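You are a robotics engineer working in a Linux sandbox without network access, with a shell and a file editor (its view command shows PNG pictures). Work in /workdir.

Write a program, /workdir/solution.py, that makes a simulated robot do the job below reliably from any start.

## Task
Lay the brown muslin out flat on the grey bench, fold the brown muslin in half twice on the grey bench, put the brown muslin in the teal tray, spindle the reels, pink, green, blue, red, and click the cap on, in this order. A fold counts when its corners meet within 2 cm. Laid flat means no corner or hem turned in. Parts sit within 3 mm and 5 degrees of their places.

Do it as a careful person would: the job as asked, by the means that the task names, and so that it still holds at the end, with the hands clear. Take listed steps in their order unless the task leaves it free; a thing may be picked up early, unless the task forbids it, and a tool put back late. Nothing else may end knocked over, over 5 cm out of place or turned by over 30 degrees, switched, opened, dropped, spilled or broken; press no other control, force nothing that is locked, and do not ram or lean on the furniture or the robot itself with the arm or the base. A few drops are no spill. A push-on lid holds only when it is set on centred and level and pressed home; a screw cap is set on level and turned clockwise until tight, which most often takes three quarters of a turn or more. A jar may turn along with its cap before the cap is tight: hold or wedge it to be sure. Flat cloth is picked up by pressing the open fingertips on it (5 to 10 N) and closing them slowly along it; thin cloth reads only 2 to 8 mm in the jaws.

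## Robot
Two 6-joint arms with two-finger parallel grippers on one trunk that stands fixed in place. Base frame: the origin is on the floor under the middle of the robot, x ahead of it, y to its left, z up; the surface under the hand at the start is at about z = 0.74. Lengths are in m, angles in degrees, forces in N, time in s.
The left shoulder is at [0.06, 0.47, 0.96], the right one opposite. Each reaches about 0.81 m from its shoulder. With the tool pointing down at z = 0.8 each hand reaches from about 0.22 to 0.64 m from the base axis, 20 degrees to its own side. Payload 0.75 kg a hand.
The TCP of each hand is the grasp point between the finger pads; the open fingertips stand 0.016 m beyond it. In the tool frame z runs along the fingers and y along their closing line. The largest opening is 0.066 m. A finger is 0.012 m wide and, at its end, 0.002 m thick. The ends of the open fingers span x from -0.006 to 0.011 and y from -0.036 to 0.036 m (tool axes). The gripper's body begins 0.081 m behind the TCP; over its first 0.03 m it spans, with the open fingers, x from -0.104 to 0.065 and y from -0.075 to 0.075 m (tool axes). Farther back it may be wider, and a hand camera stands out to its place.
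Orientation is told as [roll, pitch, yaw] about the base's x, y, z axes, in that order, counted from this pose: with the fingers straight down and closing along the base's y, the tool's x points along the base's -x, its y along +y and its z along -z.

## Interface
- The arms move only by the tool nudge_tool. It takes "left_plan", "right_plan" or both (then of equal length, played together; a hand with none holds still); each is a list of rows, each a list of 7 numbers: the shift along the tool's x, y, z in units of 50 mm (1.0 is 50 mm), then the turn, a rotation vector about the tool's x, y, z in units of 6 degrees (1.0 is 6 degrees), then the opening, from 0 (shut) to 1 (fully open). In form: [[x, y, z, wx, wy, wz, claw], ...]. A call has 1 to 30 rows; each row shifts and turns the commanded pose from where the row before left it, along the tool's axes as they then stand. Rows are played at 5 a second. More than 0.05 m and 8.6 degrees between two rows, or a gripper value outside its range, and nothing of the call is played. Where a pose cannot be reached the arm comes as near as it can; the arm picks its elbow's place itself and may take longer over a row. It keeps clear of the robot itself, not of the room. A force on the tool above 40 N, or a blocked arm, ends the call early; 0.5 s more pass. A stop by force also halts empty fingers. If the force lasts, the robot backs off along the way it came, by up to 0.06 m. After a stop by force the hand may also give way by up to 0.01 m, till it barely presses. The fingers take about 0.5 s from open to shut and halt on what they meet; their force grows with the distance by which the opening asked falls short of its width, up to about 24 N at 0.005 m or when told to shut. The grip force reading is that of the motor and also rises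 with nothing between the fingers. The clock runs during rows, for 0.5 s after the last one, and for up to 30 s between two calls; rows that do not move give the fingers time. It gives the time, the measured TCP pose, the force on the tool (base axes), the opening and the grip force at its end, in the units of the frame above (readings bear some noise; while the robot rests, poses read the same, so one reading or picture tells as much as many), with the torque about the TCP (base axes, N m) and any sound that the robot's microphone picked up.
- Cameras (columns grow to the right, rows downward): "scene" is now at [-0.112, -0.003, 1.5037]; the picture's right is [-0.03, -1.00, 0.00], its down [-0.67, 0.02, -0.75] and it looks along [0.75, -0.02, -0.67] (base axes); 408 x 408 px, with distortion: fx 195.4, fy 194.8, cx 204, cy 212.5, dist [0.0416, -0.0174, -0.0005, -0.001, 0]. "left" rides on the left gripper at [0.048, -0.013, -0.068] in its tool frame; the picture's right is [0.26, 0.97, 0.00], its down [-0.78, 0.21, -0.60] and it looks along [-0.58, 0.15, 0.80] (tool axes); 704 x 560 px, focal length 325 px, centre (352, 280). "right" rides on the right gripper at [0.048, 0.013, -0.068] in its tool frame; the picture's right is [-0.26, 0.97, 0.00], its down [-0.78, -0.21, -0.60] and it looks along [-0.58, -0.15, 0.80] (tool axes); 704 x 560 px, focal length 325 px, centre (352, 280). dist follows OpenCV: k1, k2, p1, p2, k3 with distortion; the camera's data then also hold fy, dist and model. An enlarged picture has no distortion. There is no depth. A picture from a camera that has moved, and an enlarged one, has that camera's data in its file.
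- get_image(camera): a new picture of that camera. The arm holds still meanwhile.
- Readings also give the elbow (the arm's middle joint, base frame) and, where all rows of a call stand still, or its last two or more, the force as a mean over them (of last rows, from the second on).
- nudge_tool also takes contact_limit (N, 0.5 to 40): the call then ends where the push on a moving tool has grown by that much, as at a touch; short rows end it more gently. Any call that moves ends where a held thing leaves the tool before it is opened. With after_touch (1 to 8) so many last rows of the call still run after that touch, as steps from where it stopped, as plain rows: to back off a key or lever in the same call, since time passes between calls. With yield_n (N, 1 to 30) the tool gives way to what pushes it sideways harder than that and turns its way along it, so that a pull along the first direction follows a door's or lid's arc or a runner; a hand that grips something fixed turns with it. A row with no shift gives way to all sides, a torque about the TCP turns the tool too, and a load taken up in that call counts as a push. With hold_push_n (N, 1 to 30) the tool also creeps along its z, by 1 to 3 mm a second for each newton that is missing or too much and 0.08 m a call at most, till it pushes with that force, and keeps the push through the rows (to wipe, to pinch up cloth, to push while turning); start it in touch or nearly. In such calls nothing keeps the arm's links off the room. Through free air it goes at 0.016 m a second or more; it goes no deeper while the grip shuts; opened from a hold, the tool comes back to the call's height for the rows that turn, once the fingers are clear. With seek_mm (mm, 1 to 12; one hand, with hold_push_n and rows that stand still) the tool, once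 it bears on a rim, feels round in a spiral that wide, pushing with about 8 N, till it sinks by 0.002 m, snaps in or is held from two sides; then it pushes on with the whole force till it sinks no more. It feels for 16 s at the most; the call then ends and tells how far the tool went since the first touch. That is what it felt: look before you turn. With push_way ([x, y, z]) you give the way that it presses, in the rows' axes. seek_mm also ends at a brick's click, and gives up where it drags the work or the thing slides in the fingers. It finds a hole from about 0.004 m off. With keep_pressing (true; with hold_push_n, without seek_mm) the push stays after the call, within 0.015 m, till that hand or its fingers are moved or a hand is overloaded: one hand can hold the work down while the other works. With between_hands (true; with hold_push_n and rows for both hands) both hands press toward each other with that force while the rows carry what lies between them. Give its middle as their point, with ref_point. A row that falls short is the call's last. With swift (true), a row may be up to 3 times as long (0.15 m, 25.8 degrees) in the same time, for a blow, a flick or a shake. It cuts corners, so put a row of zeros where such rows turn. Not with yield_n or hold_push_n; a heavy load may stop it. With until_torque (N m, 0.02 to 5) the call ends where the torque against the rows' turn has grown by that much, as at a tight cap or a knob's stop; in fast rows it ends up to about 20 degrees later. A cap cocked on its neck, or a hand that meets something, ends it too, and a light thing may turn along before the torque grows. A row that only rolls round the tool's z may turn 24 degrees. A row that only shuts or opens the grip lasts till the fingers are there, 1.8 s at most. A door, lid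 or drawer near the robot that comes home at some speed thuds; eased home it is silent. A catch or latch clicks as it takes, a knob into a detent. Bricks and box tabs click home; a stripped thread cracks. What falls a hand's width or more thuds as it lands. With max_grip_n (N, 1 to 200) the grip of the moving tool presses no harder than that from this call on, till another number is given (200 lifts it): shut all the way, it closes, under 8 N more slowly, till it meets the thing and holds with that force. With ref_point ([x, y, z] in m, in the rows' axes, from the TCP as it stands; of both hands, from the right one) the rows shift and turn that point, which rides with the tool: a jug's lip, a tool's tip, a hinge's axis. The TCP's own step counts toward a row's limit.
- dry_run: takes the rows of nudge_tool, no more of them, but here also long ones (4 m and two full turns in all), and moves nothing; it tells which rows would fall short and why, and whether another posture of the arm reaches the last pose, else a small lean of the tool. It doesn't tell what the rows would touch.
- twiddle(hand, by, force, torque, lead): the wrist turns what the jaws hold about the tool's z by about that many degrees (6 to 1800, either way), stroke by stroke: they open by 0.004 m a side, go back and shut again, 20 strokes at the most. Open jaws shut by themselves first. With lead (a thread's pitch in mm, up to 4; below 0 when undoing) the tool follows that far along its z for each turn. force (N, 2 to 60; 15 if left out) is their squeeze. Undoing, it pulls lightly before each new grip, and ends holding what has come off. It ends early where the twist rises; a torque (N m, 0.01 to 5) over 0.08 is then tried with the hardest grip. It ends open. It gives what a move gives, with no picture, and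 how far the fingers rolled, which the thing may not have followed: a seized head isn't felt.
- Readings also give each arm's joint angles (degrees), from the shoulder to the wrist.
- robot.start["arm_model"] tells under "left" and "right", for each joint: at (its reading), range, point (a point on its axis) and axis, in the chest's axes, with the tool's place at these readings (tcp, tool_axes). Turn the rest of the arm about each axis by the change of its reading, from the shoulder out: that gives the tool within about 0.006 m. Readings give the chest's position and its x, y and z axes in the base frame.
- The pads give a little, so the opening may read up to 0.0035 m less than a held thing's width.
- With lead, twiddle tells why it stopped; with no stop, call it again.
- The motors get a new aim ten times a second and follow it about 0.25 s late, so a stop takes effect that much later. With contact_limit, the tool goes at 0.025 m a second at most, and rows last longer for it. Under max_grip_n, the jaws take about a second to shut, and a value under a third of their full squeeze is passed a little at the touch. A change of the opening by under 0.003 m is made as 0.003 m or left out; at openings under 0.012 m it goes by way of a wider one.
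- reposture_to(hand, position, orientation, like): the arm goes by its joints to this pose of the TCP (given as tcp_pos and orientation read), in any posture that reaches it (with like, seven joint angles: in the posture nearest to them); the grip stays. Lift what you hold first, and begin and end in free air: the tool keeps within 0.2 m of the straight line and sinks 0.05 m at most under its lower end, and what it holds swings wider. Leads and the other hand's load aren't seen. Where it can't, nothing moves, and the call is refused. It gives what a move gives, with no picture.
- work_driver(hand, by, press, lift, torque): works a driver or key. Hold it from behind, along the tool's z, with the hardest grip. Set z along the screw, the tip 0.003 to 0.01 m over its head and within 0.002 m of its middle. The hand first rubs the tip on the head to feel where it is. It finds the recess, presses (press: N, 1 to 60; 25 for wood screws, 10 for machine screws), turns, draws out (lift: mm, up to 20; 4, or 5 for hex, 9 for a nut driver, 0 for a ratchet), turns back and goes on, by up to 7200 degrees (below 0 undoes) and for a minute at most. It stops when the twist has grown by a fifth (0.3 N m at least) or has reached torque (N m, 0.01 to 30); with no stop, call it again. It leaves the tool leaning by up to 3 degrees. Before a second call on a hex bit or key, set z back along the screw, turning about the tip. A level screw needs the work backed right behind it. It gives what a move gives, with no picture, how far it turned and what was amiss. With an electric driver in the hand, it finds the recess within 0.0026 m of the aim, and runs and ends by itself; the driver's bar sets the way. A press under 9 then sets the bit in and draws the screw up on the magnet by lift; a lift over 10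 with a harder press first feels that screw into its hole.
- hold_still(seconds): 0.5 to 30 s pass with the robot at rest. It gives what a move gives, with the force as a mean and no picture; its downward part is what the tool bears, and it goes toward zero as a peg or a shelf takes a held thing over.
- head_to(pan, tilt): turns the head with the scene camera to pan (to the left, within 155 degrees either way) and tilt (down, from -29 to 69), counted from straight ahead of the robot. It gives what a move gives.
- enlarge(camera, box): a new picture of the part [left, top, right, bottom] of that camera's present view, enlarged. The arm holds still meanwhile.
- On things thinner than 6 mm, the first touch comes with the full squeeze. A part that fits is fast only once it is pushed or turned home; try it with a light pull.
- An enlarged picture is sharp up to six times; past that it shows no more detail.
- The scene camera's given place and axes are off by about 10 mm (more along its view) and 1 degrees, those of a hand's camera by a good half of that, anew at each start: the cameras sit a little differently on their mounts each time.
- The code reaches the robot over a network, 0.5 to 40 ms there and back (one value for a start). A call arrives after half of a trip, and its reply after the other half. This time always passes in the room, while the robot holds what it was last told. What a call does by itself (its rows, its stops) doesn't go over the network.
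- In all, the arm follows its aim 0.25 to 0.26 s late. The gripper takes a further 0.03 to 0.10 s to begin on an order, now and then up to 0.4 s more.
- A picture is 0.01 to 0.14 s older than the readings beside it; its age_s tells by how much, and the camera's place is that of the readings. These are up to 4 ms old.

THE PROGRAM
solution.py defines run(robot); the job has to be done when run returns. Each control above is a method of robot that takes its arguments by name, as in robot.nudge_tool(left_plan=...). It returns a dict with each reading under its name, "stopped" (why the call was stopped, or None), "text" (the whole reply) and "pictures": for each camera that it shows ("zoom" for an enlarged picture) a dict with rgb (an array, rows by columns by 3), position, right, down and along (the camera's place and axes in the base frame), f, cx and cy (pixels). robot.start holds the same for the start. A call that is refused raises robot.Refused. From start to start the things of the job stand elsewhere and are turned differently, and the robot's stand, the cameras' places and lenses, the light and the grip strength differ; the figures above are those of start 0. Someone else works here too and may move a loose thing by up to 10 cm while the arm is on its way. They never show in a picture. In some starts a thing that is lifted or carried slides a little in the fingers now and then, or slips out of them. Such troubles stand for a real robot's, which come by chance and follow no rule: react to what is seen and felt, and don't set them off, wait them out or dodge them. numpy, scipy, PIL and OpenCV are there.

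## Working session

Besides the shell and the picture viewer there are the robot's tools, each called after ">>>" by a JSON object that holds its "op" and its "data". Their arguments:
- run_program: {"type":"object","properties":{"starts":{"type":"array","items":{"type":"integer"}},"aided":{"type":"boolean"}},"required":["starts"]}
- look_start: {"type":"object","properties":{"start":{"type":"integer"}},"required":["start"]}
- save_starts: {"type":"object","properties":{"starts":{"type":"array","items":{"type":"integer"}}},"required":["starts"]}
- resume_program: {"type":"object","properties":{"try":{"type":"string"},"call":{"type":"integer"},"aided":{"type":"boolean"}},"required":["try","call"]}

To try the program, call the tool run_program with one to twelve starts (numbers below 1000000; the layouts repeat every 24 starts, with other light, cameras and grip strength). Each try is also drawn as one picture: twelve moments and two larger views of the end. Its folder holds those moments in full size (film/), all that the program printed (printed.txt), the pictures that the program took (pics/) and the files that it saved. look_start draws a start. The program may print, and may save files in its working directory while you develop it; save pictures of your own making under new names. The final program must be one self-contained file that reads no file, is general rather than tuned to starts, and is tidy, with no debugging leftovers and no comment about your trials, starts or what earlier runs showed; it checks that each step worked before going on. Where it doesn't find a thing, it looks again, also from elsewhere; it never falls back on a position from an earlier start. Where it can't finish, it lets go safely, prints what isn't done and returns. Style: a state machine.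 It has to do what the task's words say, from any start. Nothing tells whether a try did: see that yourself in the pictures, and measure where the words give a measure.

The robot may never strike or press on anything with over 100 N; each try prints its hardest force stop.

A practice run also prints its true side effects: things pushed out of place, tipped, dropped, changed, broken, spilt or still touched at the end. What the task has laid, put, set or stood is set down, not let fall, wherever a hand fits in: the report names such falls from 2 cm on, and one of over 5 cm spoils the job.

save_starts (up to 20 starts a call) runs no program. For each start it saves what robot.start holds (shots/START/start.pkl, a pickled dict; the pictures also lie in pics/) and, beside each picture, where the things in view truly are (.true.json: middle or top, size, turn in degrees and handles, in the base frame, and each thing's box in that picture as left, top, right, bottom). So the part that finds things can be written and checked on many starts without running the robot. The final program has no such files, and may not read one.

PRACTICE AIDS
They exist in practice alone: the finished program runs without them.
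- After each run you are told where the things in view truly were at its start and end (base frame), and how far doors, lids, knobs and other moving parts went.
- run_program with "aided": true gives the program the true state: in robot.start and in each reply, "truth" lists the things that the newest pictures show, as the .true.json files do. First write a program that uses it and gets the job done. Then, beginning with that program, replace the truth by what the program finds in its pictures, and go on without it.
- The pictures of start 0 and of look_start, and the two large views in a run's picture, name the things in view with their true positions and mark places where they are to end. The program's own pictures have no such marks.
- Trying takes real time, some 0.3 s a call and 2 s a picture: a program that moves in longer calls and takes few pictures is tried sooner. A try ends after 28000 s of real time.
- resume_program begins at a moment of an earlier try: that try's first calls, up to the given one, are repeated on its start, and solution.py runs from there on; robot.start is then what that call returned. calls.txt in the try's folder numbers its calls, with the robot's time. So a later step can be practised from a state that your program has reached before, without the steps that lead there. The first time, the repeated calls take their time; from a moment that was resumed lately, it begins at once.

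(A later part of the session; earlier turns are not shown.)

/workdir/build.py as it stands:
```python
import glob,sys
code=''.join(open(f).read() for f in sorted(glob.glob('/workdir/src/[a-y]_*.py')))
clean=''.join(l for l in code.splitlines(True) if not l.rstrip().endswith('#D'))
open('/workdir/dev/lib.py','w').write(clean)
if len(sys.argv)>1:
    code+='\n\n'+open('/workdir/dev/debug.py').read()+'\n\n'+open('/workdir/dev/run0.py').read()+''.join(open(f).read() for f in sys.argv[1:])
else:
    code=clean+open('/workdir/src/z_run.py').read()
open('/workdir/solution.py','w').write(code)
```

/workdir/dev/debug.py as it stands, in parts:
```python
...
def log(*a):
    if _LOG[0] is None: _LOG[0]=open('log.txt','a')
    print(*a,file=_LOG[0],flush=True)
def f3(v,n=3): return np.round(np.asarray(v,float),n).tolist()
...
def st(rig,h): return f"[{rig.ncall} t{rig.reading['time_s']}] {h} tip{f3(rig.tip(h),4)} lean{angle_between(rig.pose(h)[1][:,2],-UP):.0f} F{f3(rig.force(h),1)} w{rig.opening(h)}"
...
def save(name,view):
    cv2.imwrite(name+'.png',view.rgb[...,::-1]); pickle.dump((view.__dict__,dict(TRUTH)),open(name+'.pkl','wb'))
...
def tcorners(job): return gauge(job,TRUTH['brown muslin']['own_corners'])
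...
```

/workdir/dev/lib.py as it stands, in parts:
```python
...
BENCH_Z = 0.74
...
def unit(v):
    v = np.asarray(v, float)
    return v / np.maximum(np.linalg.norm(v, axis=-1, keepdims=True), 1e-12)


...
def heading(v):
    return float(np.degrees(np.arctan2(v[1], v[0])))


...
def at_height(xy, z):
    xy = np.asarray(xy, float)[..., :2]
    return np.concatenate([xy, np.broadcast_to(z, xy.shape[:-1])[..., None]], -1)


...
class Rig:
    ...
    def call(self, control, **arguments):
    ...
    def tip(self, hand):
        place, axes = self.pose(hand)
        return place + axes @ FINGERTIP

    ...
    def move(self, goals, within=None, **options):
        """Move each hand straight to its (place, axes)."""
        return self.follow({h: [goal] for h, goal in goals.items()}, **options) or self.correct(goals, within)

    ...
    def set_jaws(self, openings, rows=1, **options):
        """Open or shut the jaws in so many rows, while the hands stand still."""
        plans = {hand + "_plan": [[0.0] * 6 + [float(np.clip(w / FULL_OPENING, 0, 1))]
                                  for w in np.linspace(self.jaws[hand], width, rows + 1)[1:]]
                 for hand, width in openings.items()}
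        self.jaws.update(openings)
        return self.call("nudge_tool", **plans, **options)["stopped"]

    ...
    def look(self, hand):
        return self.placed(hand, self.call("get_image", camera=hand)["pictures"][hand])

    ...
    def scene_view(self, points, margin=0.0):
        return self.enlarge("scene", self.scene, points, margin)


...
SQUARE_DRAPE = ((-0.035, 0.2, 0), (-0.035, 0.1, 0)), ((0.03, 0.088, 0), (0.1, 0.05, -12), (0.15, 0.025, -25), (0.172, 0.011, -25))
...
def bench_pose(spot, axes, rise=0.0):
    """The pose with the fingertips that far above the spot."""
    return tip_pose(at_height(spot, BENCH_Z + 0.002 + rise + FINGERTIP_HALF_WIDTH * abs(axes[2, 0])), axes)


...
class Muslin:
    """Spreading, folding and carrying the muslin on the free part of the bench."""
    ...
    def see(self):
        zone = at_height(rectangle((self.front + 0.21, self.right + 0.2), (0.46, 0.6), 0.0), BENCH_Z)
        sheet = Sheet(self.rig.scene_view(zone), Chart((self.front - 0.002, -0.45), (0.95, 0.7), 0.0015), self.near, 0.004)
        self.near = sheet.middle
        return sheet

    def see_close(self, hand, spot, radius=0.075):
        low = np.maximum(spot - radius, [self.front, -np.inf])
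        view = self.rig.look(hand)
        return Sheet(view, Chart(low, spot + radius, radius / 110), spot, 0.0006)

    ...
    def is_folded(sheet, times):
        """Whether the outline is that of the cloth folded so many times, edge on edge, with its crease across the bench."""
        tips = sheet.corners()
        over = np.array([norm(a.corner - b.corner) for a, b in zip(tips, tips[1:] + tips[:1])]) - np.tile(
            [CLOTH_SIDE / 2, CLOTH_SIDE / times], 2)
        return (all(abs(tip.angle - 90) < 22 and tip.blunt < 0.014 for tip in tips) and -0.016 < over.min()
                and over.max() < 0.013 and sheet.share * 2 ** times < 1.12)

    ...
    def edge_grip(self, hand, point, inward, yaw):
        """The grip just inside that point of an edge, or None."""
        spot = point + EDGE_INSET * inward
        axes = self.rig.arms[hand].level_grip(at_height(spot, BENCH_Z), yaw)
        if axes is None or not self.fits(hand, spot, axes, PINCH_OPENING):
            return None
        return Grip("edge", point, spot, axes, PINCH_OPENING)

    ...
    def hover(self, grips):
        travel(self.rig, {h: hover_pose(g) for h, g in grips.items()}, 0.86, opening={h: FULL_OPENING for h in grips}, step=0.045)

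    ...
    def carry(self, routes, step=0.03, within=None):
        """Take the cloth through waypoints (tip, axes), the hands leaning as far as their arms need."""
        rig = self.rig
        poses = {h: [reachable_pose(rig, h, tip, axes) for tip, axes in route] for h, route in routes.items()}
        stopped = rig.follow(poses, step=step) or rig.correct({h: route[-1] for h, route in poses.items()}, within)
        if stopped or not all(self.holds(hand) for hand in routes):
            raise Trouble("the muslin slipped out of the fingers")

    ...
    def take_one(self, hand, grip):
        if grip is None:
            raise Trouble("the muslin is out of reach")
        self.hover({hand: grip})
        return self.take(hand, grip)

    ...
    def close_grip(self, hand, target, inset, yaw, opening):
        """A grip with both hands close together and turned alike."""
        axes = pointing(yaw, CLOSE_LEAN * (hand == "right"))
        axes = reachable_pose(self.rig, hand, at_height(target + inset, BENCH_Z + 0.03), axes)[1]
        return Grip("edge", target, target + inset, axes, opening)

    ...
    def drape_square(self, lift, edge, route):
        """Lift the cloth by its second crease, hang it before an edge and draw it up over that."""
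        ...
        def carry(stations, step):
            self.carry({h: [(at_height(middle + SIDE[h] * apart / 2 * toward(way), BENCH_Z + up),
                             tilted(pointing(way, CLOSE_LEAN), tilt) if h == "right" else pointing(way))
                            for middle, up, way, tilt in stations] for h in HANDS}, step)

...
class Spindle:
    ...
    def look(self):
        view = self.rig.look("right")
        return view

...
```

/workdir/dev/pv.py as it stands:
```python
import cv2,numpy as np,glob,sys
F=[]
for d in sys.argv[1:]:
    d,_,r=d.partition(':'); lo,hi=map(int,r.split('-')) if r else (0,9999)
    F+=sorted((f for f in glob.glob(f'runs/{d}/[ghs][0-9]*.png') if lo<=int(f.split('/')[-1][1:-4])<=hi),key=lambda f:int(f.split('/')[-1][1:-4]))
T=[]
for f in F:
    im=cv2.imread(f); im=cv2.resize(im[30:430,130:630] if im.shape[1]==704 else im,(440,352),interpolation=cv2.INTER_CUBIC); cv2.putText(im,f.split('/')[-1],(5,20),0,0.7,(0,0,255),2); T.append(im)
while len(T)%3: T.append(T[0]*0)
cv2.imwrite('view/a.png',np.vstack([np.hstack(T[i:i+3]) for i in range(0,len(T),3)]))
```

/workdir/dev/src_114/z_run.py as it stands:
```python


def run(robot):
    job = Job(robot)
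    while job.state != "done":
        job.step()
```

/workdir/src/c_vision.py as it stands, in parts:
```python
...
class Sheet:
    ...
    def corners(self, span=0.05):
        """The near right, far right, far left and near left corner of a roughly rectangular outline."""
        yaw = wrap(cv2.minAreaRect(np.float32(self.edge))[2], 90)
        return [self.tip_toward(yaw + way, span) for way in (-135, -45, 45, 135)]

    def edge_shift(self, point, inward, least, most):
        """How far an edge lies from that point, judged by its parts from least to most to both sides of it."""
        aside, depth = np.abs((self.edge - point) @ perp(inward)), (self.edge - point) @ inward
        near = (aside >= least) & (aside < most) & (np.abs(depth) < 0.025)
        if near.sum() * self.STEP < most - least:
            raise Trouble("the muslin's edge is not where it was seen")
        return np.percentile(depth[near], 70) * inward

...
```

```bash
cd /workdir; cat src/c_vision.py; cat dev/debug.py dev/run0.py dev/t43.py
```

```text
# ---------------------------------------------------------------- seeing

# Hue range (degrees), saturation range and least brightness, relative to the grey of the bench.
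COLOURS = {"pink": (-28, -1, 0.17, 0.45, 0.55), "red": (-4, 14, 0.46, 0.85, 0.3), "green": (72, 125, 0.15, 0.6, 0.3),
           "blue": (204, 232, 0.19, 0.6, 0.3), "teal": (165, 203, 0.13, 0.75, 0.15), "brown": (19, 42, 0.27, 0.85, 0.1),
           "wood": (19, 42, 0.27, 0.85, 0.25), "board": (-60, 24, 0.035, 0.17, 0.5)}


def sample(image, uv):
    """Bilinear values of the image at the pixels."""
    uv = np.asarray(uv, np.float32)
    flat = uv.reshape(len(uv), -1, 2)
    values = cv2.remap(image, flat[..., 0], flat[..., 1], cv2.INTER_LINEAR, borderMode=cv2.BORDER_REPLICATE)
    return values.reshape(uv.shape[:-1] + image.shape[2:])


def bench_grey(view):
    """The colour that the grey bench has in this picture."""
    grid = np.stack(np.meshgrid(np.arange(0.3, 0.9, 0.01), np.arange(-0.6, 0.5, 0.01)), -1).reshape(-1, 2)
    points = at_height(grid, BENCH_Z)
    colours = sample(view.rgb, view.project(points[view.sees(points)])[:, None])[:, 0].astype(float)
    low, high = np.percentile(colours.min(1), [55, 90])
    return np.median(colours[(colours.min(1) >= low) & (colours.min(1) <= high)], 0)


def hsv_of(rgb, grey):
    return cv2.cvtColor(cv2.GaussianBlur(rgb.astype(np.float32), (0, 0), 0.7) / np.float32(grey), cv2.COLOR_RGB2HSV)


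def colour_mask(hsv, name):
    low, high, pale, rich, dark = COLOURS[name]
    return (((hsv[..., 0] - low) % 360 <= high - low) & (hsv[..., 1] >= pale) & (hsv[..., 1] <= rich)
            & (hsv[..., 2] >= dark)).astype(np.uint8)


def disc(radius):
    return cv2.getStructuringElement(cv2.MORPH_ELLIPSE, (2 * radius + 1,) * 2)


def opened(mask, radius):
    return cv2.morphologyEx(mask, cv2.MORPH_OPEN, disc(radius))


def closed(mask, radius):
    return cv2.morphologyEx(mask, cv2.MORPH_CLOSE, disc(radius))


def blobs(mask, least=1):
    """The connected parts of a mask as (mask, area, centre), largest first."""
    count, labels, stats, centres = cv2.connectedComponentsWithStats(mask)
    order = sorted(range(1, count), key=lambda k: -stats[k, cv2.CC_STAT_AREA])[:12]
    return [((labels == k).astype(np.uint8), stats[k, cv2.CC_STAT_AREA], centres[k])
            for k in order if stats[k, cv2.CC_STAT_AREA] >= least]


def outline(mask):
    return max(cv2.findContours(mask, cv2.RETR_EXTERNAL, cv2.CHAIN_APPROX_NONE)[0], key=len)[:, 0]


def filled(mask, contour):
    return cv2.fillPoly(np.zeros_like(mask), [np.round(contour).astype(np.int32)], 1)


def find_edges(view, points, tangents, reach, hidden=None, image=None, falling=None):
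    """Look across the projected model edges for the nearest strong step in colour.

    Where falling is set, only a step down toward the tangent's right (seen from above) counts.
    Gives the pixels found, the unit normals there, and which of the points found one."""
    image = np.log(view.rgb.astype(np.float32) + 15) if image is None else image[..., None]
    uv = view.project(points)
    along = unit(view.project(points + 0.001 * tangents) - uv)
    normal = perp(along)
    steps = np.arange(-reach - 1, reach + 1.01, 0.5)
    line = uv[:, None] + steps[None, :, None] * normal[:, None]
    profile = sum(sample(image, line + k * along[:, None]) for k in range(-2, 3)) / 5
    profile = (profile[:, :-2] + 2 * profile[:, 1:-1] + profile[:, 2:]) / 4
    change = profile[:, 2:] - profile[:, :-2]
    strength = np.linalg.norm(change, axis=-1)
    steps = steps[2:-2]
    peaks = np.zeros_like(strength, bool)
    peaks[:, 1:-1] = (strength[:, 1:-1] >= strength[:, :-2]) & (strength[:, 1:-1] > strength[:, 2:])
    if falling is not None:
        peaks &= (change.sum(-1) < 0) | ~falling[:, None]
    best = np.clip(np.argmax(peaks * np.sqrt(strength) * np.exp(-0.7 * (steps / reach) ** 2), 1), 1, len(steps) - 2)
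    before, peak, after = (strength[np.arange(len(uv)), best + k] for k in (-1, 0, 1))
    shift = steps[best] + 0.5 * np.clip((before - after) / np.minimum(2 * (before - 2 * peak + after), -1e-9), -1, 1)
    pixels = uv + shift[:, None] * normal
    found = view.sees(points, 4) & (peak > 0.035) & peaks.any(1)
    if hidden is not None:
        found &= sample(hidden, pixels[:, None] + [[-3], [0], [3]] * normal[:, None]).max(1) == 0
    return pixels, normal, found


def faces(view, points, tangents):
    """Whether the camera stands on the outer side of these edges, which run anticlockwise."""
    return np.sum((points - view.place)[:, :2] * perp(tangents[:, :2]), 1) > 0


def tealness(view):
    levels = np.log(view.rgb.astype(np.float32) + 15)
    return 2 * (levels[..., 1] + levels[..., 2]) - 4 * levels[..., 0]


def polygon_edges(corners, z, count, inset=0.012):
    """Points along the sides of a level polygon, and the sides' directions there."""
    points, tangents = [], []
    for a, b in zip(corners, np.roll(corners, -1, 0)):
        way = unit(b - a)
        points.append(np.linspace(a + inset * way, b - inset * way, count))
        tangents.append(np.tile(way, (count, 1)))
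    return at_height(np.concatenate(points), z), at_height(np.concatenate(tangents), 0.0)


def circle_edges(centre, normal, radius, count):
    angles = np.linspace(0, 2 * np.pi, count, endpoint=False)
    spokes = at_height(np.stack([np.cos(angles), np.sin(angles)], -1), 0.0) @ turn_onto(UP, normal).T
    return centre + radius * spokes, np.cross(normal, spokes)


class Chart:
    """A level grid laid over a part of the bench: columns run along x, rows along y."""

    def __init__(self, low, high, cell):
        self.low, self.cell = np.asarray(low, float), cell
        self.shape = tuple(np.ceil((np.asarray(high) - self.low) / cell).astype(int)[::-1] + 1)

    def to_bench(self, cells):
        return self.low + np.asarray(cells, float) * self.cell

    def to_cells(self, xy):
        return (np.asarray(xy, float)[..., :2] - self.low) / self.cell

    def points(self, z):
        return at_height(self.to_bench(np.stack(np.meshgrid(*map(np.arange, self.shape[::-1])), -1)), z)

    def draw(self, view, image, z):
        """The image of that view as seen from straight above, true at the height z."""
        points = self.points(z)
        top = sample(image, view.project(points))
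        top[~view.sees(points, 0)] = 0
        return top


def best_rectangle(chart, score, size, yaws, allowed=True):
    """Middle and yaw of the rectangle of that size that gathers the most score inside and the least around it."""
    best, half = (-np.inf, None), int(np.ceil((norm(size) / 2 + 0.03) / chart.cell))
    for yaw in yaws:
        inside, around = (cv2.fillPoly(np.zeros((2 * half + 1,) * 2, np.float32), [np.round(
            rectangle((half, half), (size + grow) / chart.cell, yaw)).astype(np.int32)], 1) for grow in (0, 0.03))
        fit = np.where(allowed, cv2.filter2D(np.float32(score), -1, 2 * inside - around, borderType=0), -np.inf)
        if fit.max() > best[0]:
            best = fit.max(), np.r_[chart.to_bench(np.unravel_index(fit.argmax(), fit.shape)[::-1]), yaw]
    return best[1]


def guess_tray(view):
    """Middle and yaw of the tray, roughly."""
    chart = Chart((0.15, -0.2), (0.9, 0.8), 0.004)
    hsv = chart.draw(view, hsv_of(view.rgb, bench_grey(view)), BENCH_Z + TRAY_HEIGHT)
    teal = colour_mask(hsv, "teal")
    if teal.sum() * chart.cell ** 2 < 0.15 * TRAY_SIZE ** 2:
        raise Trouble("the tray is not in sight")
    grey = (hsv[..., 2] > 0.6) & (hsv[..., 1] < 0.1)
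    return best_rectangle(chart, teal - 1.0 * grey, np.full(2, TRAY_SIZE), np.arange(-45, 45, 2.0))


def tray_edges(tray):
    return polygon_edges(rectangle(tray[:2], np.full(2, TRAY_SIZE), tray[2]), BENCH_Z + TRAY_HEIGHT, 10, 0.025)


def find_tray(view):
    """Middle and yaw of the tray, by the rims of the walls whose inside shows."""
    tray, image = guess_tray(view), tealness(view)
    for reach in (8, 4, 2):
        points, tangents = tray_edges(tray)
        inner = ~faces(view, points, tangents)
        uv, across, found = find_edges(view, points, tangents, reach, None, image, inner)
        spread, start = np.array([0.01, 0.01, 3.0]), tray
        tray = least_squares(lambda x: np.r_[np.sum((view.project(tray_edges(x)[0]) - uv) * across, 1)[found & inner],
                                             (x - start) / spread], start, x_scale=spread, loss="soft_l1").x
    return np.r_[tray[:2], wrap(tray[2], 90)]


def find_reel_hole(view, hsv, name, near=None, within=None):
    """The pixel of the hole in the top of the reel of that colour, or None."""
    for mask, area, centre in blobs(closed(opened(colour_mask(hsv, name), 1), 1), 30):
        spot = view.on_level(centre, BOARD_Z + REEL_HEIGHT) if near is None else near
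        if view.ray(centre)[2] > -0.1 and near is None:
            continue
        radius = REEL_RADIUS[name] * view.focal[0] / view.depth(spot)
        if not 0.3 < area / (np.pi * radius ** 2) < 2.6 or (near is None and not on_bench(spot)):
            continue
        if near is not None and norm(view.project(near) - centre) > within * radius / REEL_RADIUS[name]:
            continue
        body = cv2.erode(filled(mask, outline(mask)), disc(1))
        face = np.percentile(hsv[..., 2][mask > 0], 70)
        for hole, size, middle in blobs(body & (hsv[..., 2] < 0.55 * face), 3):
            ring = (cv2.dilate(hole, disc(max(3, int(radius / 5)))) > 0) & (cv2.dilate(hole, disc(2)) == 0)
            if 0.005 < size / (np.pi * radius ** 2) < 0.1 and np.mean(hsv[..., 2][ring] > 0.75 * face) > 0.9:
                rows, columns = np.nonzero(cv2.dilate(hole, disc(2)))
                weight = np.clip(0.85 - hsv[rows, columns, 2] / face, 0, 0.35)
                return np.array([columns @ weight, rows @ weight]) / weight.sum()
    return None


def guess_reels(view):
    """Where the reels lie, roughly, by their colours."""
    hsv, places = hsv_of(view.rgb, bench_grey(view)), {}
    for name, radius in REEL_RADIUS.items():
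        for _, area, centre in blobs(closed(opened(colour_mask(hsv, name), 1), 1), 12):
            spot = view.on_level(centre, BOARD_Z + REEL_HEIGHT / 2)
            if on_bench(spot) and 0.3 < area / (np.pi * (radius * view.focal[0] / view.depth(spot)) ** 2) < 2.6:
                places.setdefault(name, spot)
    return places


def on_bench(point):
    """Whether a point lies on the part of the bench where the things of the job can be."""
    return 0.18 < point[0] < 0.85 and -0.65 < point[1] < 0.65


def guess_spindle(view, board):
    """Where the spindle stands, roughly: its foot is the dark disc on the board."""
    chart = Chart(board[:2] - 0.22, board[:2] + 0.22, 0.002)
    hsv = chart.draw(view, hsv_of(view.rgb, bench_grey(view)), BOARD_Z + 0.008)
    on_board = filled(np.zeros(chart.shape, np.uint8), chart.to_cells(rectangle(board[:2], BOARD_SIZE, board[2])))
    dark = ((hsv[..., 2] < 0.5) & (hsv[..., 1] < 0.25)).astype(np.float32) * on_board
    foot = disc(round(SPINDLE_FOOT_RADIUS / chart.cell)).astype(np.float32)
    fit = cv2.filter2D(dark, -1, foot / foot.sum(), borderType=0)
    if fit.max() < 0.3:
        raise Trouble("the spindle is not in sight")
    return chart.to_bench(np.unravel_index(fit.argmax(), fit.shape)[::-1])


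def fit_line(points):
    """A point on the line through the points, and its direction from the first toward the last."""
    way = np.linalg.svd(points - points.mean(0), full_matrices=False)[2][0]
    return points.mean(0), way * np.sign(way @ (points[-1] - points[0]))


def meeting_point(first, second):
    (a, u), (b, v) = first, second
    return a + u * ((b - a) @ perp(v)) / (u @ perp(v) + 1e-9)


Tip = namedtuple("Tip", "index point inward angle crooked blunt corner")


class Sheet:
    """The outline of the muslin on the bench, as one picture shows it."""

    STEP = 0.002

    def __init__(self, view, chart, near, least, floor=0.0):
        self.view, self.chart = view, chart
        hsv = chart.draw(view, hsv_of(view.rgb, view.grey), BENCH_Z + floor + 0.002)
        parts = blobs(closed(opened(colour_mask(hsv, "brown"), 1), 2), least / chart.cell ** 2)
        parts = [part for part in parts if np.median(hsv[..., 1][part[0] > 0]) < 0.64]
        if not parts:
            raise Trouble("the muslin is not in sight")
        mask = min(parts, key=lambda part: norm(chart.to_bench(part[2]) - near[:2]) / np.sqrt(part[1]))[0]
        self.mask = filled(mask, outline(mask))
        self.share = self.mask.sum() * (chart.cell / CLOTH_SIDE) ** 2
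        self.middle = chart.to_bench(np.argwhere(self.mask).mean(0)[::-1])
        self.depth = cv2.distanceTransform(np.pad(self.mask, 1), cv2.DIST_L2, 5) * chart.cell
        edge = chart.to_bench(outline(self.mask)[::-1])
        edge = sum(np.roll(edge, k, 0) for k in (-1, 0, 1)) / 3
        run = np.r_[0, np.cumsum(np.linalg.norm(np.diff(edge, axis=0), axis=1))]
        self.edge = np.stack([np.interp(np.arange(0, run[-1], self.STEP), run, edge[:, k]) for k in (0, 1)], -1)

    def inside(self, points):
        """How far inside the outline the points lie; 0 outside."""
        return sample(self.depth, self.chart.to_cells(points).reshape(len(points), -1, 2) + 1).reshape(points.shape[:-1])

    def arc(self, first, last):
        """The outline between two of its points, anticlockwise."""
        return self.edge[np.arange(first, first + (last - first) % len(self.edge) + 1) % len(self.edge)]

    def beside(self, index, run):
        """The point of the outline that far anticlockwise from one of its points."""
        return self.edge[(index + round(run / self.STEP)) % len(self.edge)]

    def tip_at(self, index, span=0.05):
        """The shape of the outline round one of its points; blunt is how far it falls short of a sharp corner."""
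        count = round(span / self.STEP)
        sides = self.arc(index + count // 5, index + count), self.arc(index - count, index - count // 5)[::-1]
        lines = [fit_line(side) for side in sides]
        corner = meeting_point(*lines)
        crooked = max(np.abs((side - point) @ perp(way)).max() for side, (point, way) in zip(sides, lines))
        inward = unit(perp(lines[0][1] - lines[1][1]))
        return Tip(index, self.edge[index], inward, (heading(lines[1][1]) - heading(lines[0][1])) % 360, crooked,
                   np.linalg.norm(self.edge - corner, axis=1).min() * (self.inside(corner[None])[0] == 0), corner)

    def tip_toward(self, degrees, span=0.05):
        return self.tip_at(int(np.argmax(self.edge @ toward(degrees))), span)

    def tips(self, span=0.04):
        """The places where the outline juts out."""
        count = round(span / self.STEP)
        ahead, behind = (unit(np.roll(self.edge, k, 0) - self.edge) for k in (-count, count))
        angles = np.degrees(np.arctan2(np.sum(perp(ahead) * behind, 1), np.sum(ahead * behind, 1))) % 360
        sharpest = np.min([np.roll(angles, k) for k in range(-count // 2, count // 2 + 1)], 0)
        return [self.tip_at(i, 1.25 * span) for i in np.nonzero((angles < 145) & (angles <= sharpest))[0]]

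    def corners(self, span=0.05):
        """The near right, far right, far left and near left corner of a roughly rectangular outline."""
        yaw = wrap(cv2.minAreaRect(np.float32(self.edge))[2], 90)
        return [self.tip_toward(yaw + way, span) for way in (-135, -45, 45, 135)]

    def edge_shift(self, point, inward, least, most):
        """How far an edge lies from that point, judged by its parts from least to most to both sides of it."""
        aside, depth = np.abs((self.edge - point) @ perp(inward)), (self.edge - point) @ inward
        near = (aside >= least) & (aside < most) & (np.abs(depth) < 0.025)
        if near.sum() * self.STEP < most - least:
            raise Trouble("the muslin's edge is not where it was seen")
        return np.percentile(depth[near], 70) * inward

    def pinch_spot(self, target, yaw, opening, margin=0.005):
        """The spot nearest to the target where both open fingertips stand on the cloth, or None."""
        spots = target + np.stack(np.meshgrid(*[np.arange(-0.08, 0.08, 0.002)] * 2), -1).reshape(-1, 2)
        pads = [a * FINGERTIP_HALF_WIDTH * toward(yaw) + b * (opening / 2 + 0.001) * perp(toward(yaw))
                for a in (1, -1) for b in (1, 0, -1)]
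        spots = spots[np.min([self.inside(spots + pad) for pad in pads], 0) >= margin]
        return spots[np.argmin(np.linalg.norm(spots - target, axis=1))] if len(spots) else None

    def straddle_spot(self, tip, yaw, opening, bite):
        """The spot where the open fingertips stand on the bench with a tip between them, or None.

        bite is how far a square corner would stick out beyond the fingers."""
        inward = toward(yaw) * np.sign(toward(yaw) @ tip.inward)
        along, across = np.arange(-0.012, 0.05, 0.001), np.arange(-0.042, 0.042, 0.001)
        cloth = self.inside(tip.point + along[:, None, None] * inward + across[:, None] * perp(inward)) > self.chart.cell / 2
        row = int(np.searchsorted(np.cumsum(cloth.sum(1)) * 1e-6, bite ** 2))
        if not 12 < row < 46:
            return None
        taken, band = across[cloth[row]], across[cloth[row - 6:row + 7].any(0)]
        spare = (opening - np.ptp(band)) / 2 - 0.003
        if spare < 0:
            return None
        middle = (band[0] + band[-1]) / 2
        return tip.point + along[row] * inward + np.clip(taken.mean(), middle - spare / 2, middle + spare / 2) * perp(inward)


def corner_doubt(tip):
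    """Near 0 for a tip that looks like a square corner lying flat."""
    return min(abs(tip.angle - 90) / 25, 2.0) + min(tip.crooked / 0.004, 1.5) + min(tip.blunt / 0.008, 1.5)


def is_square(tip):
    return abs(tip.angle - 90) < 17 and tip.crooked < 0.004 and tip.blunt < 0.008
import time, pickle, traceback, os
_LOG=[None]
def log(*a):
    if _LOG[0] is None: _LOG[0]=open('log.txt','a')
    print(*a,file=_LOG[0],flush=True)
def f3(v,n=3): return np.round(np.asarray(v,float),n).tolist()
TRUTH={}
_call=Rig.call
def _logged(self,control,**k):
    r=_call(self,control,**k); self.ncall=getattr(self,'ncall',0)+1
    for t in r.get('truth') or []: TRUTH[t['name']]=t
    if r.get('stopped'): log('   STOP',self.ncall,r['stopped'][:150])
    return r
Rig.call=_logged
def st(rig,h): return f"[{rig.ncall} t{rig.reading['time_s']}] {h} tip{f3(rig.tip(h),4)} lean{angle_between(rig.pose(h)[1][:,2],-UP):.0f} F{f3(rig.force(h),1)} w{rig.opening(h)}"
import glob as _glob, copy as _copy
def checkpoint(job,name):
    rig=job.rig; robot=rig.robot; rig.robot=None; rig.reading.pop('pictures',None)
    f=open(f'ck_{rig.ncall:04d}_{name}.pkl','wb'); _P(f).dump((dict(job.__dict__),TRUTH)); f.close(); rig.robot=robot
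    open('ck.txt','a').write(f"{rig.ncall} {name} {rig.reading['time_s']} {' '.join(map(str,list(rig.reading['left_tcp_pos'])+list(rig.reading['right_tcp_pos'])))}\n")
    log('== checkpoint',rig.ncall,name,rig.reading['time_s'])
class _P(pickle.Pickler):
    def persistent_id(self,o):
        return o.__name__ if isinstance(o,type) and globals().get(o.__name__) is o and o.__module__==Trouble.__module__ else None
    def reducer_override(self,o):
        t=type(o)
        if isinstance(o,Exception): return str,(str(o),)
        if t.__module__==Trouble.__module__ and globals().get(t.__name__) is t and not isinstance(o,(type,tuple)):
            import copyreg; return copyreg._reconstructor,(t,object,None),o.__dict__
        return NotImplemented
class _U(pickle.Unpickler):
    def persistent_load(self,n): return globals()[n]
def restore(job,robot):
    JOB[0]=job
    s=robot.start
    if s['time_s']<1: return None
    key=np.r_[s['time_s']*0.01,s['left_tcp_pos'],s['right_tcp_pos']]; c=[]
    for f in _glob.glob('/workdir/runs/*_start'+os.getcwd().split('start')[-1].split('_')[0]+'*/ck.txt'):
        for l in open(f):
            w=l.split(); c.append((round(norm(np.array(w[2:],float)*np.r_[0.01,np.ones(6)]-key),4),-int(f.split('/')[-2][:3]),f[:-6]+f'ck_{int(w[0]):04d}_{w[1]}.pkl',w[1]))
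    d,_,f,name=min(c); log('restore',f,d)
    state,T=_U(open(f,'rb')).load(); job.__dict__.update(state); TRUTH.update(T); job.rig.robot=robot
    if d>0.003:
        rig=job.rig; rig.reading.update({k:v for k,v in s.items() if k!='pictures'})
        for h in HANDS: rig.aim[h]=read_pose(s,h); rig.jaws[h]=rig.opening(h) if rig.opening(h)>0.012 else 0.0
        rig.lead={h:np.zeros(6) for h in HANDS}; rig.ncall=500
    return name
def save(name,view):
    cv2.imwrite(name+'.png',view.rgb[...,::-1]); pickle.dump((view.__dict__,dict(TRUTH)),open(name+'.pkl','wb'))
def gauge(job,p):
    job=getattr(job,'rig',job)
    B=np.array(TRUTH['small project board']['centre']); p=np.asarray(p,float)
    return (p-B)@turn(UP*np.radians(wrap(job.board[2],180))).T+np.r_[job.board[:2],B[2]]
def tcorners(job): return gauge(job,TRUTH['brown muslin']['own_corners'])
_play=Rig.play
def _checked(self,paths,**k):
    for h,p in paths.items():
        sp=[self.arms[h].spare(a,b) for a,b,_ in p]
        pg=min(platform_gap((a,b)) for a,b,_ in p[::3]+p[-1:])
        if pg<0.003: log('   PLATFORM',h,f3(pg))
        if min(sp)<-1: log('   REACH',h,f3(min(sp),1),f3(p[int(np.argmin(sp))][0]))
    if len(paths)==2:
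        ha=min(hands_apart({'left':l[:2],'right':r[:2]}) for l,r in list(zip(paths['left'],paths['right']))[::-3])
    else:
        h=next(iter(paths)); o=self.pose(OTHER[h]); ha=min(hands_apart({h:l[:2],OTHER[h]:o}) for l in paths[h][::-3])
    if ha<0.02: log('   HANDS',f3(ha))
    return _play(self,paths,**k)
Rig.play=_checked

def snap(rig,sh):
    name=f's{rig.ncall:03d}'; save(name,sh.view)
    m=TRUTH.get('brown muslin')
    log(name,'share',f3(sh.share,2),*[f"({t.corner[0]:.3f},{t.corner[1]:.3f} a{t.angle:.0f} c{t.crooked*1000:.1f} b{t.blunt*1000:.1f})" for t in sh.corners()])
    if m: log('     true',f3(tcorners(rig)),'open',m['lies_open'],'top',m['top_z'])

def peek(rig,tag,pairs=((0,1),(3,2))):
    if not TRUTH: return
    rig.call('get_image',camera='scene'); c=tcorners(rig)
    log('  ',tag,*[f3((c[a]-c[b])*1000,0) for a,b in pairs],'low',*[f3(c[b][:2]) for a,b in pairs],'top',TRUTH['brown muslin']['top_z'])

PAIRS={-1:((0,1),(3,2)),1:((0,2),(1,2),(3,2))}; JOB=[None]
_travel=travel
def travel(rig,goals,height,**k):
    try: return _travel(rig,goals,height,**k)
    except Trouble:
        log('   TRAVEL',{h:(f3(p),round(yaw_of(a)),round(lean_of(a)),'at',f3(rig.pose(h)[0]),round(yaw_of(rig.pose(h)[1])),rig.reading[h+'_joint angles']) for h,(p,a) in goals.items()},rig.reading.get('text','')[:60]); raise
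def run(robot):
    job=Job.__new__(Job)
    if not restore(job,robot): job.__init__(robot)
    t0=job.rig.reading['time_s']
    while job.state!='done' and not STOP(job,job.rig.reading['time_s']-t0):
        try: job.step()
        except Exception: log(traceback.format_exc()); return
        checkpoint(job,job.state)
START=int(os.getcwd().split('start')[-1].split('_')[0]) if 'start' in os.getcwd() else 0
def STOP(job,t):
    if START>=24 and job.state=='move_tray_aside': job.state='find_spindle'
    return t>640 or (START<24 and job.state=="find_spindle")
```

```bash
cd /workdir; printf 'pull=0.035,up=0.008,rise=0.013,opening=0.046\n' > dev/queue.txt; python build.py dev/t44.py
```

```text
(no output)
```

>>> {"op": "resume_program", "data": {"try": "115_start12", "call": 312, "aided": true}}

```text
start 12: the program ran to its end; ended at 551 s after 42 calls; force stops 0; side effects: ck tray was pushed out of place; picture: runs/130_start12/film.png
truly, at the start (base frame, m): brown muslin middle [0.494, 0.033, 0.765], its own corners [[0.455, 0.028, 0.743], [0.511, -0.055, 0.751], [0.499, 0.109, 0.772], [0.479, 0.162, 0.741]], 17% lying open; grey bench top [0.63, 0.085, 0.74], turned -90.0 degrees; tray top [0.469, 0.299, 0.745], turned -88.0 degrees; pink lace reel middle [0.295, -0.105, 0.756], turned 167.0 degrees; green lace reel middle [0.37, -0.334, 0.756], turned 179.0 degrees; blue lace reel middle [0.344, -0.193, 0.76], turned -66.0 degrees; red lace reel middle [0.32, -0.268, 0.76], turned -90.0 degrees; wooden end cap middle [0.37, -0.09, 0.749], turned -159.0 degrees; small project board middle [0.42, -0.22, 0.744], turned -90.0 degrees; reel spindle middle [0.51, -0.195, 0.805], turned -90.0 degrees; teal tray middle [0.469, 0.299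, 0.755], turned -88.0 degrees
truly, at the end (base frame, m): brown muslin middle [0.32, 0.072, 0.747], its own corners [[0.222, 0.093, 0.705], [0.27, 0.02, 0.746], [0.259, -0.051, 0.741], [0.196, 0.096, 0.717]], 30% lying open; grey bench top [0.63, 0.085, 0.74], turned -90.0 degrees; tray top [0.367, 0.623, 0.745], turned -90.0 degrees; pink lace reel middle [0.295, -0.105, 0.756], turned 167.0 degrees; green lace reel middle [0.37, -0.334, 0.756], turned 179.0 degrees; blue lace reel middle [0.344, -0.193, 0.76], turned -66.0 degrees; red lace reel middle [0.32, -0.268, 0.76], turned -90.0 degrees; wooden end cap middle [0.37, -0.09, 0.749], turned -159.0 degrees; teal tray middle [0.367, 0.623, 0.755], turned -90.0 degrees; small project board middle [0.42, -0.22, 0.744], turned -90.0 degrees; reel spindle middle [0.51, -0.195, 0.805], turned -90.0 degrees; yellow t-shirt middle [0.593, 0.6, 0.772], its own corners (two of the hem, then the upper outer ends) [[0.514, 0.595, 0.741], [0.586, 0.603, 0.741], [0.642, 0.501, 0.741], [0.538, 0.676, 0.741]], the middle of its top edge [0.677, 0.577, 0.745], 20% lying open
```

```bash
cd /workdir; cat runs/130_start12/log.txt | cut -c1-220; python dev/pv.py 130_start12:312-999
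```

```text
restore /workdir/runs/115_start12/ck_0312_fold_twice.pkl 0.0011
s313 share 0.5 (0.237,-0.070 a94 c1.1 b3.1) (0.403,-0.070 a97 c1.4 b3.0) (0.422,0.278 a85 c1.0 b0.0) (0.242,0.281 a96 c0.7 b0.0)
     true [[0.238, -0.07, 0.745], [0.245, -0.07, 0.744], [0.241, 0.28, 0.747], [0.242, 0.282, 0.741]] open 0.49 top 0.755
   folded 1 [-10.0, -3.0, 3.0, -1.0] 1.0
{'pull': 0.035, 'up': 0.008, 'rise': 0.013, 'bite': 0.016, 'opening': 0.046}
  pressed edge [0.397, 0.104] yaw 0 [322 t514.1] left tip[0.3963, 0.1041, 0.7444] lean0 F[1.3, -1.3, 12.0] w0.0419
  shut [324 t517.8] left tip[0.3948, 0.1042, 0.7618] lean0 F[-0.1, 0.4, -3.4] w0.0018
>> pinched [-7.0, -1.0, 2.0] [0.0, 2.0, -6.0] | [-2.0, -341.0, -1.0] [5.0, -340.0, -3.0] [0.259, -0.066, 0.744] [0.254, 0.274, 0.747]
>> pulled [-6.0, 0.0, 2.0] [0.0, 2.0, -6.0] | [-2.0, -301.0, -1.0] [4.0, -301.0, -3.0] [0.27, -0.049, 0.744] [0.266, 0.252, 0.747]
s329 share 0.46 (0.262,-0.049 a91 c0.9 b4.0) (0.432,-0.059 a97 c1.2 b2.8) (0.446,0.263 a85 c0.7 b2.5) (0.267,0.252 a97 c0.8 b0.0)
     true [[0.264, -0.049, 0.746], [0.27, -0.049, 0.744], [0.266, 0.252, 0.747], [0.266, 0.254, 0.741]] open 0.45 top 0.77
shift [0.002, -0.0]
  ridge [0.28, 0.101] [0.002, -0.0] [338 t529.3] right tip[0.2829, 0.101, 0.7571] lean24 F[-1.7, -6.2, 1.0] w0.0461
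  shut [339 t530.7] right tip[0.2824, 0.1012, 0.7579] lean24 F[-1.7, -6.7, 1.1] w0.0088
>> ridge [-7.0, 1.0, 2.0] [0.0, 4.0, -7.0] | [-1.0, -295.0, -2.0] [6.0, -296.0, -4.0] [0.271, -0.049, 0.744] [0.265, 0.247, 0.748]
>> lifted [60.0, -27.0, -34.0] [92.0, 56.0, -51.0] | [84.0, -18.0, -47.0] [24.0, 9.0, -13.0] [0.293, 0.103, 0.779] [0.269, 0.094, 0.792]
  lifted w 0.0018 0.0088 [0.147, 0.002, -0.005]
>> laid [-48.0, 73.0, -41.0] [-63.0, 147.0, -24.0] | [-37.0, 144.0, -36.0] [11.0, 71.0, 5.0] [0.268, 0.019, 0.746] [0.257, -0.052, 0.741]
>> laid [-48.0, 73.0, -41.0] [-63.0, 147.0, -24.0] | [-37.0, 144.0, -36.0] [11.0, 71.0, 5.0] [0.268, 0.019, 0.746] [0.257, -0.052, 0.741]
s354 share 0.3 (0.258,-0.053 a90 c0.8 b2.6) (0.421,-0.040 a97 c1.4 b2.2) (0.405,0.132 a127 c1.3 b0.0) (0.226,0.145 a134 c1.9 b0.0)
     true [[0.22, 0.092, 0.705], [0.268, 0.019, 0.746], [0.257, -0.052, 0.741], [0.194, 0.095, 0.717]] open 0.3 top 0.773
   folded 2 [-12.0, -3.0, 3.0, 24.0] 1.2
== checkpoint 354 fetch_tray 550.9
```

View /workdir/view/a.png

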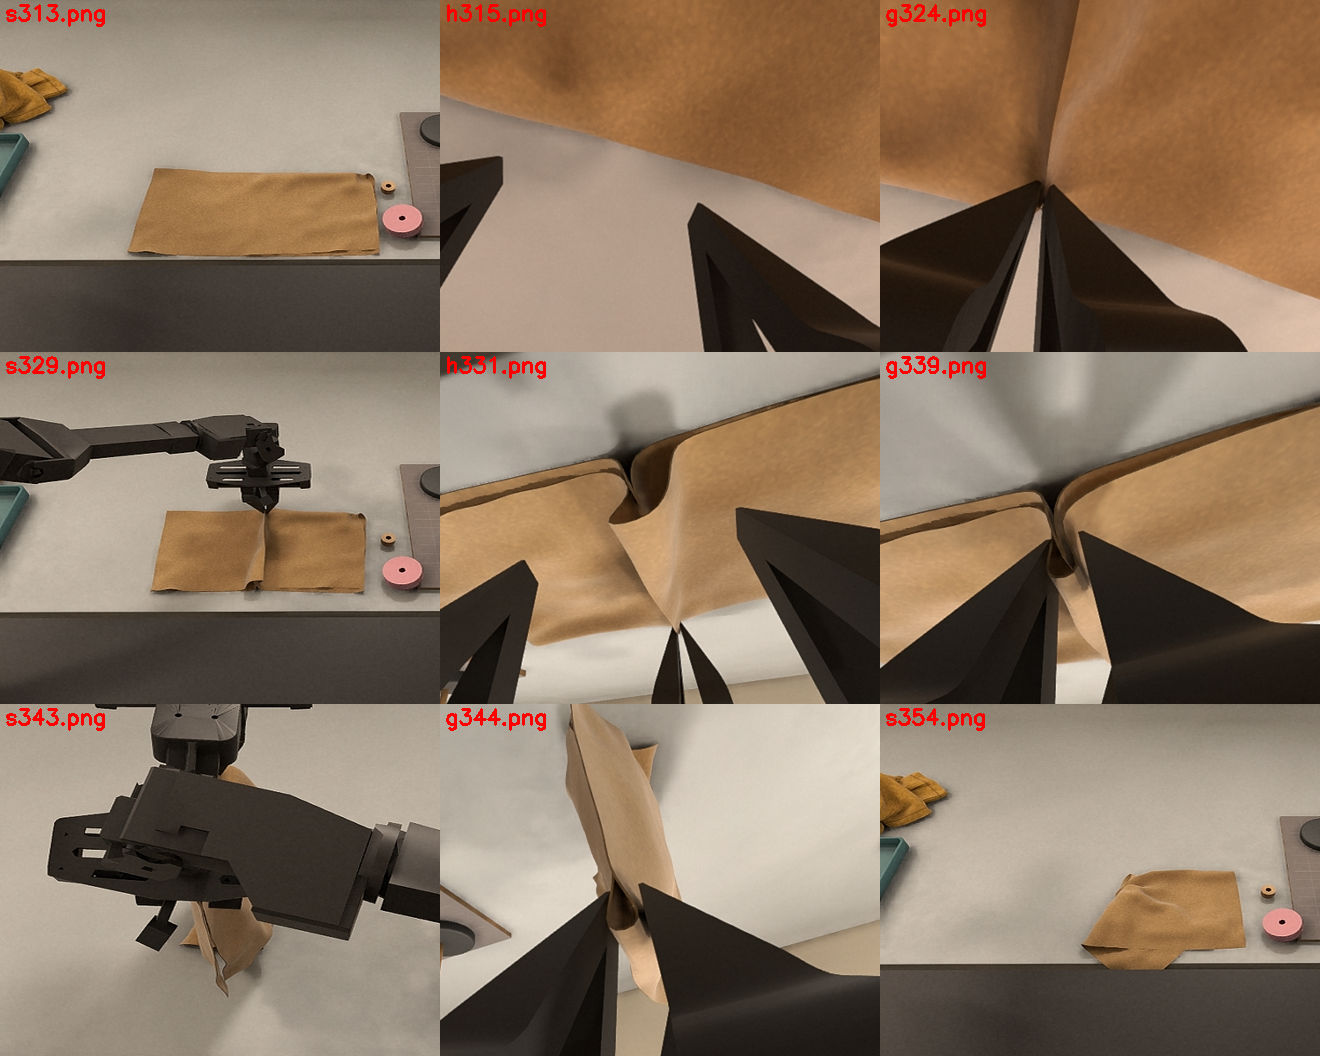

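```bash
cd /workdir; cat > dev/t44.py <<'EOF'
def STOP(job,t): return job.state!='fold_twice'
def _pop():
    L=open('/workdir/dev/queue.txt').read().splitlines(); open('/workdir/dev/queue.txt','w').write('\n'.join(L[1:])); return eval('dict('+L[0]+')')
def pk(rig,tag):
    rig.call('get_image',camera='scene'); c=tcorners(rig); log('>>',tag,f3((c[0]-c[1])*1000,0),f3((c[3]-c[2])*1000,0),'|',f3((c[0]-c[2])*1000,0),f3((c[1]-c[2])*1000,0),f3(c[1]),f3(c[2]))
def fold2(self, sheet):
    V=dict(pull=0.04,up=0.008,rise=0.002,high=0.014,bite=0.016,opening=0.05,narrow=0.018); V.update(_pop()); log(V); rig=self.rig
    near_right, far_right, far_left, near_left = (tip.corner for tip in sheet.corners())
    crease, hems = (far_left + far_right) / 2, (near_left + near_right) / 2
    along = unit(crease - hems)
    left = self.take_one('left',self.edge_grip("left", crease, -along, heading(along)))
    self.carry({"left": [(at_height(left.spot+V['pull']*along, BENCH_Z + V['up']), left.axes)]}, 0.012); pk(rig,'pulled')
    near_right,_,_,near_left=(tip.corner for tip in self.see().corners())
    hems=(near_left + near_right) / 2
    right = self.close_grip("right", hems, V['bite'] * along, heading(along), V['opening'])
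    self.hover({"right": right})
    shift=self.see_close("right", right.spot).edge_shift(hems, along, 0.03, 0.06); log('shift',f3(shift))
    spot=right.spot+shift
    rig.move({'right': bench_pose(spot, right.axes, 0.04)}, within=0.002, opening={'right': right.opening})
    rig.move({'right': bench_pose(spot, right.axes, V['high'])}, within=0.0015, step=0.008)
    rig.set_jaws({'right':V['narrow']},rows=3); save(f'g{rig.ncall:03d}', rig.look('right')); log(st(rig,'right'))
    rig.move({'right': bench_pose(spot, right.axes, V['rise'])}, within=0.0015, step=0.006); log(st(rig,'right'))
    rig.set_jaws({'right':0.0}); save(f'g{rig.ncall:03d}', rig.look('right')); log(st(rig,'right'))
    pk(rig,'ridge')
    self.drape_square(((0.0, 0.11), (0.0, 0.2)), np.array([self.front, self.right + 0.085]), SQUARE_DRAPE)
    self.is_folded(self.see(),2)
Muslin.fold_twice=fold2
_peek=peek
def peek(rig,tag,*a):
    pk(rig,tag); 
    if tag=='lifted': save(f's{rig.ncall:03d}',rig.scene_view(np.array([rig.tip('right')+(0.07,0,-0.08)]),0.17))
EOF
printf 'pull=0.04\n' > dev/queue.txt; python build.py dev/t44.py
```

```text
(no output)
```

>>> {"op": "resume_program", "data": {"try": "115_start12", "call": 312, "aided": true}}

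```text
start 12: the program ran to its end; ended at 554 s after 43 calls; force stops 0; side effects: ck tray was pushed out of place; picture: runs/131_start12/film.png
truly, at the start (base frame, m): brown muslin middle [0.494, 0.033, 0.765], its own corners [[0.455, 0.028, 0.743], [0.511, -0.055, 0.751], [0.499, 0.109, 0.772], [0.479, 0.162, 0.741]], 17% lying open; grey bench top [0.63, 0.085, 0.74], turned -90.0 degrees; tray top [0.469, 0.299, 0.745], turned -88.0 degrees; pink lace reel middle [0.295, -0.105, 0.756], turned 167.0 degrees; green lace reel middle [0.37, -0.334, 0.756], turned 179.0 degrees; blue lace reel middle [0.344, -0.193, 0.76], turned -66.0 degrees; red lace reel middle [0.32, -0.268, 0.76], turned -90.0 degrees; wooden end cap middle [0.37, -0.09, 0.749], turned -159.0 degrees; small project board middle [0.42, -0.22, 0.744], turned -90.0 degrees; reel spindle middle [0.51, -0.195, 0.805], turned -90.0 degrees; teal tray middle [0.469, 0.299, 0.755], turned -88.0 degrees
truly, at the end (base frame, m): brown muslin middle [0.33, 0.025, 0.744], its own corners [[0.252, -0.062, 0.741], [0.257, -0.062, 0.741], [0.263, -0.069, 0.751], [0.253, -0.063, 0.741]], 26% lying open; grey bench top [0.63, 0.085, 0.74], turned -90.0 degrees; tray top [0.367, 0.623, 0.745], turned -90.0 degrees; pink lace reel middle [0.295, -0.105, 0.756], turned 167.0 degrees; green lace reel middle [0.37, -0.334, 0.756], turned 179.0 degrees; blue lace reel middle [0.344, -0.193, 0.76], turned -66.0 degrees; red lace reel middle [0.32, -0.268, 0.76], turned -90.0 degrees; wooden end cap middle [0.37, -0.09, 0.749], turned -159.0 degrees; teal tray middle [0.367, 0.623, 0.755], turned -90.0 degrees; small project board middle [0.42, -0.22, 0.744], turned -90.0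 degrees; reel spindle middle [0.51, -0.195, 0.805], turned -90.0 degrees; yellow t-shirt middle [0.593, 0.6, 0.772], its own corners (two of the hem, then the upper outer ends) [[0.514, 0.595, 0.741], [0.586, 0.603, 0.741], [0.642, 0.501, 0.741], [0.538, 0.676, 0.741]], the middle of its top edge [0.677, 0.577, 0.745], 20% lying open
```

```bash
cd /workdir; cat runs/131_start12/log.txt | cut -c1-220; python dev/pv.py 131_start12:324-999
```

```text
restore /workdir/runs/115_start12/ck_0312_fold_twice.pkl 0.0011
s313 share 0.5 (0.237,-0.070 a94 c1.1 b3.1) (0.403,-0.070 a97 c1.4 b3.0) (0.422,0.278 a85 c1.0 b0.0) (0.242,0.281 a96 c0.7 b0.0)
     true [[0.238, -0.07, 0.745], [0.245, -0.07, 0.744], [0.241, 0.28, 0.747], [0.242, 0.282, 0.741]] open 0.49 top 0.755
   folded 1 [-10.0, -3.0, 3.0, -1.0] 1.0
{'pull': 0.04, 'up': 0.008, 'rise': 0.002, 'high': 0.014, 'bite': 0.016, 'opening': 0.05, 'narrow': 0.018}
  pressed edge [0.397, 0.104] yaw 0 [321 t513.3] left tip[0.397, 0.1026, 0.7445] lean0 F[2.3, -2.8, 9.5] w0.0418
  shut [323 t517.8] left tip[0.3961, 0.1034, 0.7617] lean0 F[-1.1, -1.0, -2.4] w0.0018
>> pulled [-7.0, 0.0, 2.0] [-1.0, 2.0, -6.0] | [1.0, -307.0, -1.0] [8.0, -307.0, -3.0] [0.277, -0.053, 0.744] [0.269, 0.254, 0.747]
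s327 share 0.47 (0.269,-0.053 a93 c0.7 b3.5) (0.440,-0.060 a96 c1.3 b3.6) (0.448,0.265 a87 c0.7 b0.0) (0.270,0.254 a96 c0.7 b0.0)
     true [[0.27, -0.053, 0.746], [0.277, -0.053, 0.744], [0.269, 0.253, 0.747], [0.269, 0.256, 0.741]] open 0.45 top 0.771
shift [0.003, -0.0]
[337 t530.0] right tip[0.2891, 0.1012, 0.7565] lean24 F[0.9, 1.9, 0.6] w0.0179
[340 t532.7] right tip[0.2889, 0.1001, 0.747] lean24 F[-0.1, -5.8, 4.6] w0.0179
[342 t533.8] right tip[0.2881, 0.1013, 0.7467] lean24 F[1.7, 4.8, 7.9] w0.0032
>> ridge [-6.0, 0.0, 2.0] [-1.0, 1.0, -6.0] | [-0.0, -289.0, -1.0] [6.0, -289.0, -3.0] [0.271, -0.044, 0.744] [0.265, 0.245, 0.747]
>> lifted [-6.0, -2.0, -3.0] [2.0, -7.0, -2.0] | [3.0, -13.0, -4.0] [9.0, -11.0, -1.0] [0.282, 0.097, 0.787] [0.273, 0.108, 0.788]
  lifted w 0.0018 0.0032 [0.147, 0.001, 0.002]
>> laid [-5.0, 0.0, 0.0] [-10.0, 6.0, -10.0] | [-11.0, 7.0, -10.0] [-6.0, 7.0, -10.0] [0.255, -0.063, 0.741] [0.261, -0.07, 0.751]
s355 share 0.26 (0.249,-0.070 a92 c3.7 b7.8) (0.427,-0.051 a98 c1.0 b1.9) (0.411,0.111 a106 c4.3 b6.6) (0.238,0.111 a93 c1.2 b0.0)
     true [[0.25, -0.063, 0.741], [0.255, -0.063, 0.741], [0.261, -0.07, 0.751], [0.251, -0.064, 0.741]] open 0.26 top 0.769
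   folded 2 [3.0, -13.0, -2.0, 5.0] 1.03
== checkpoint 355 fetch_tray 554.0
```

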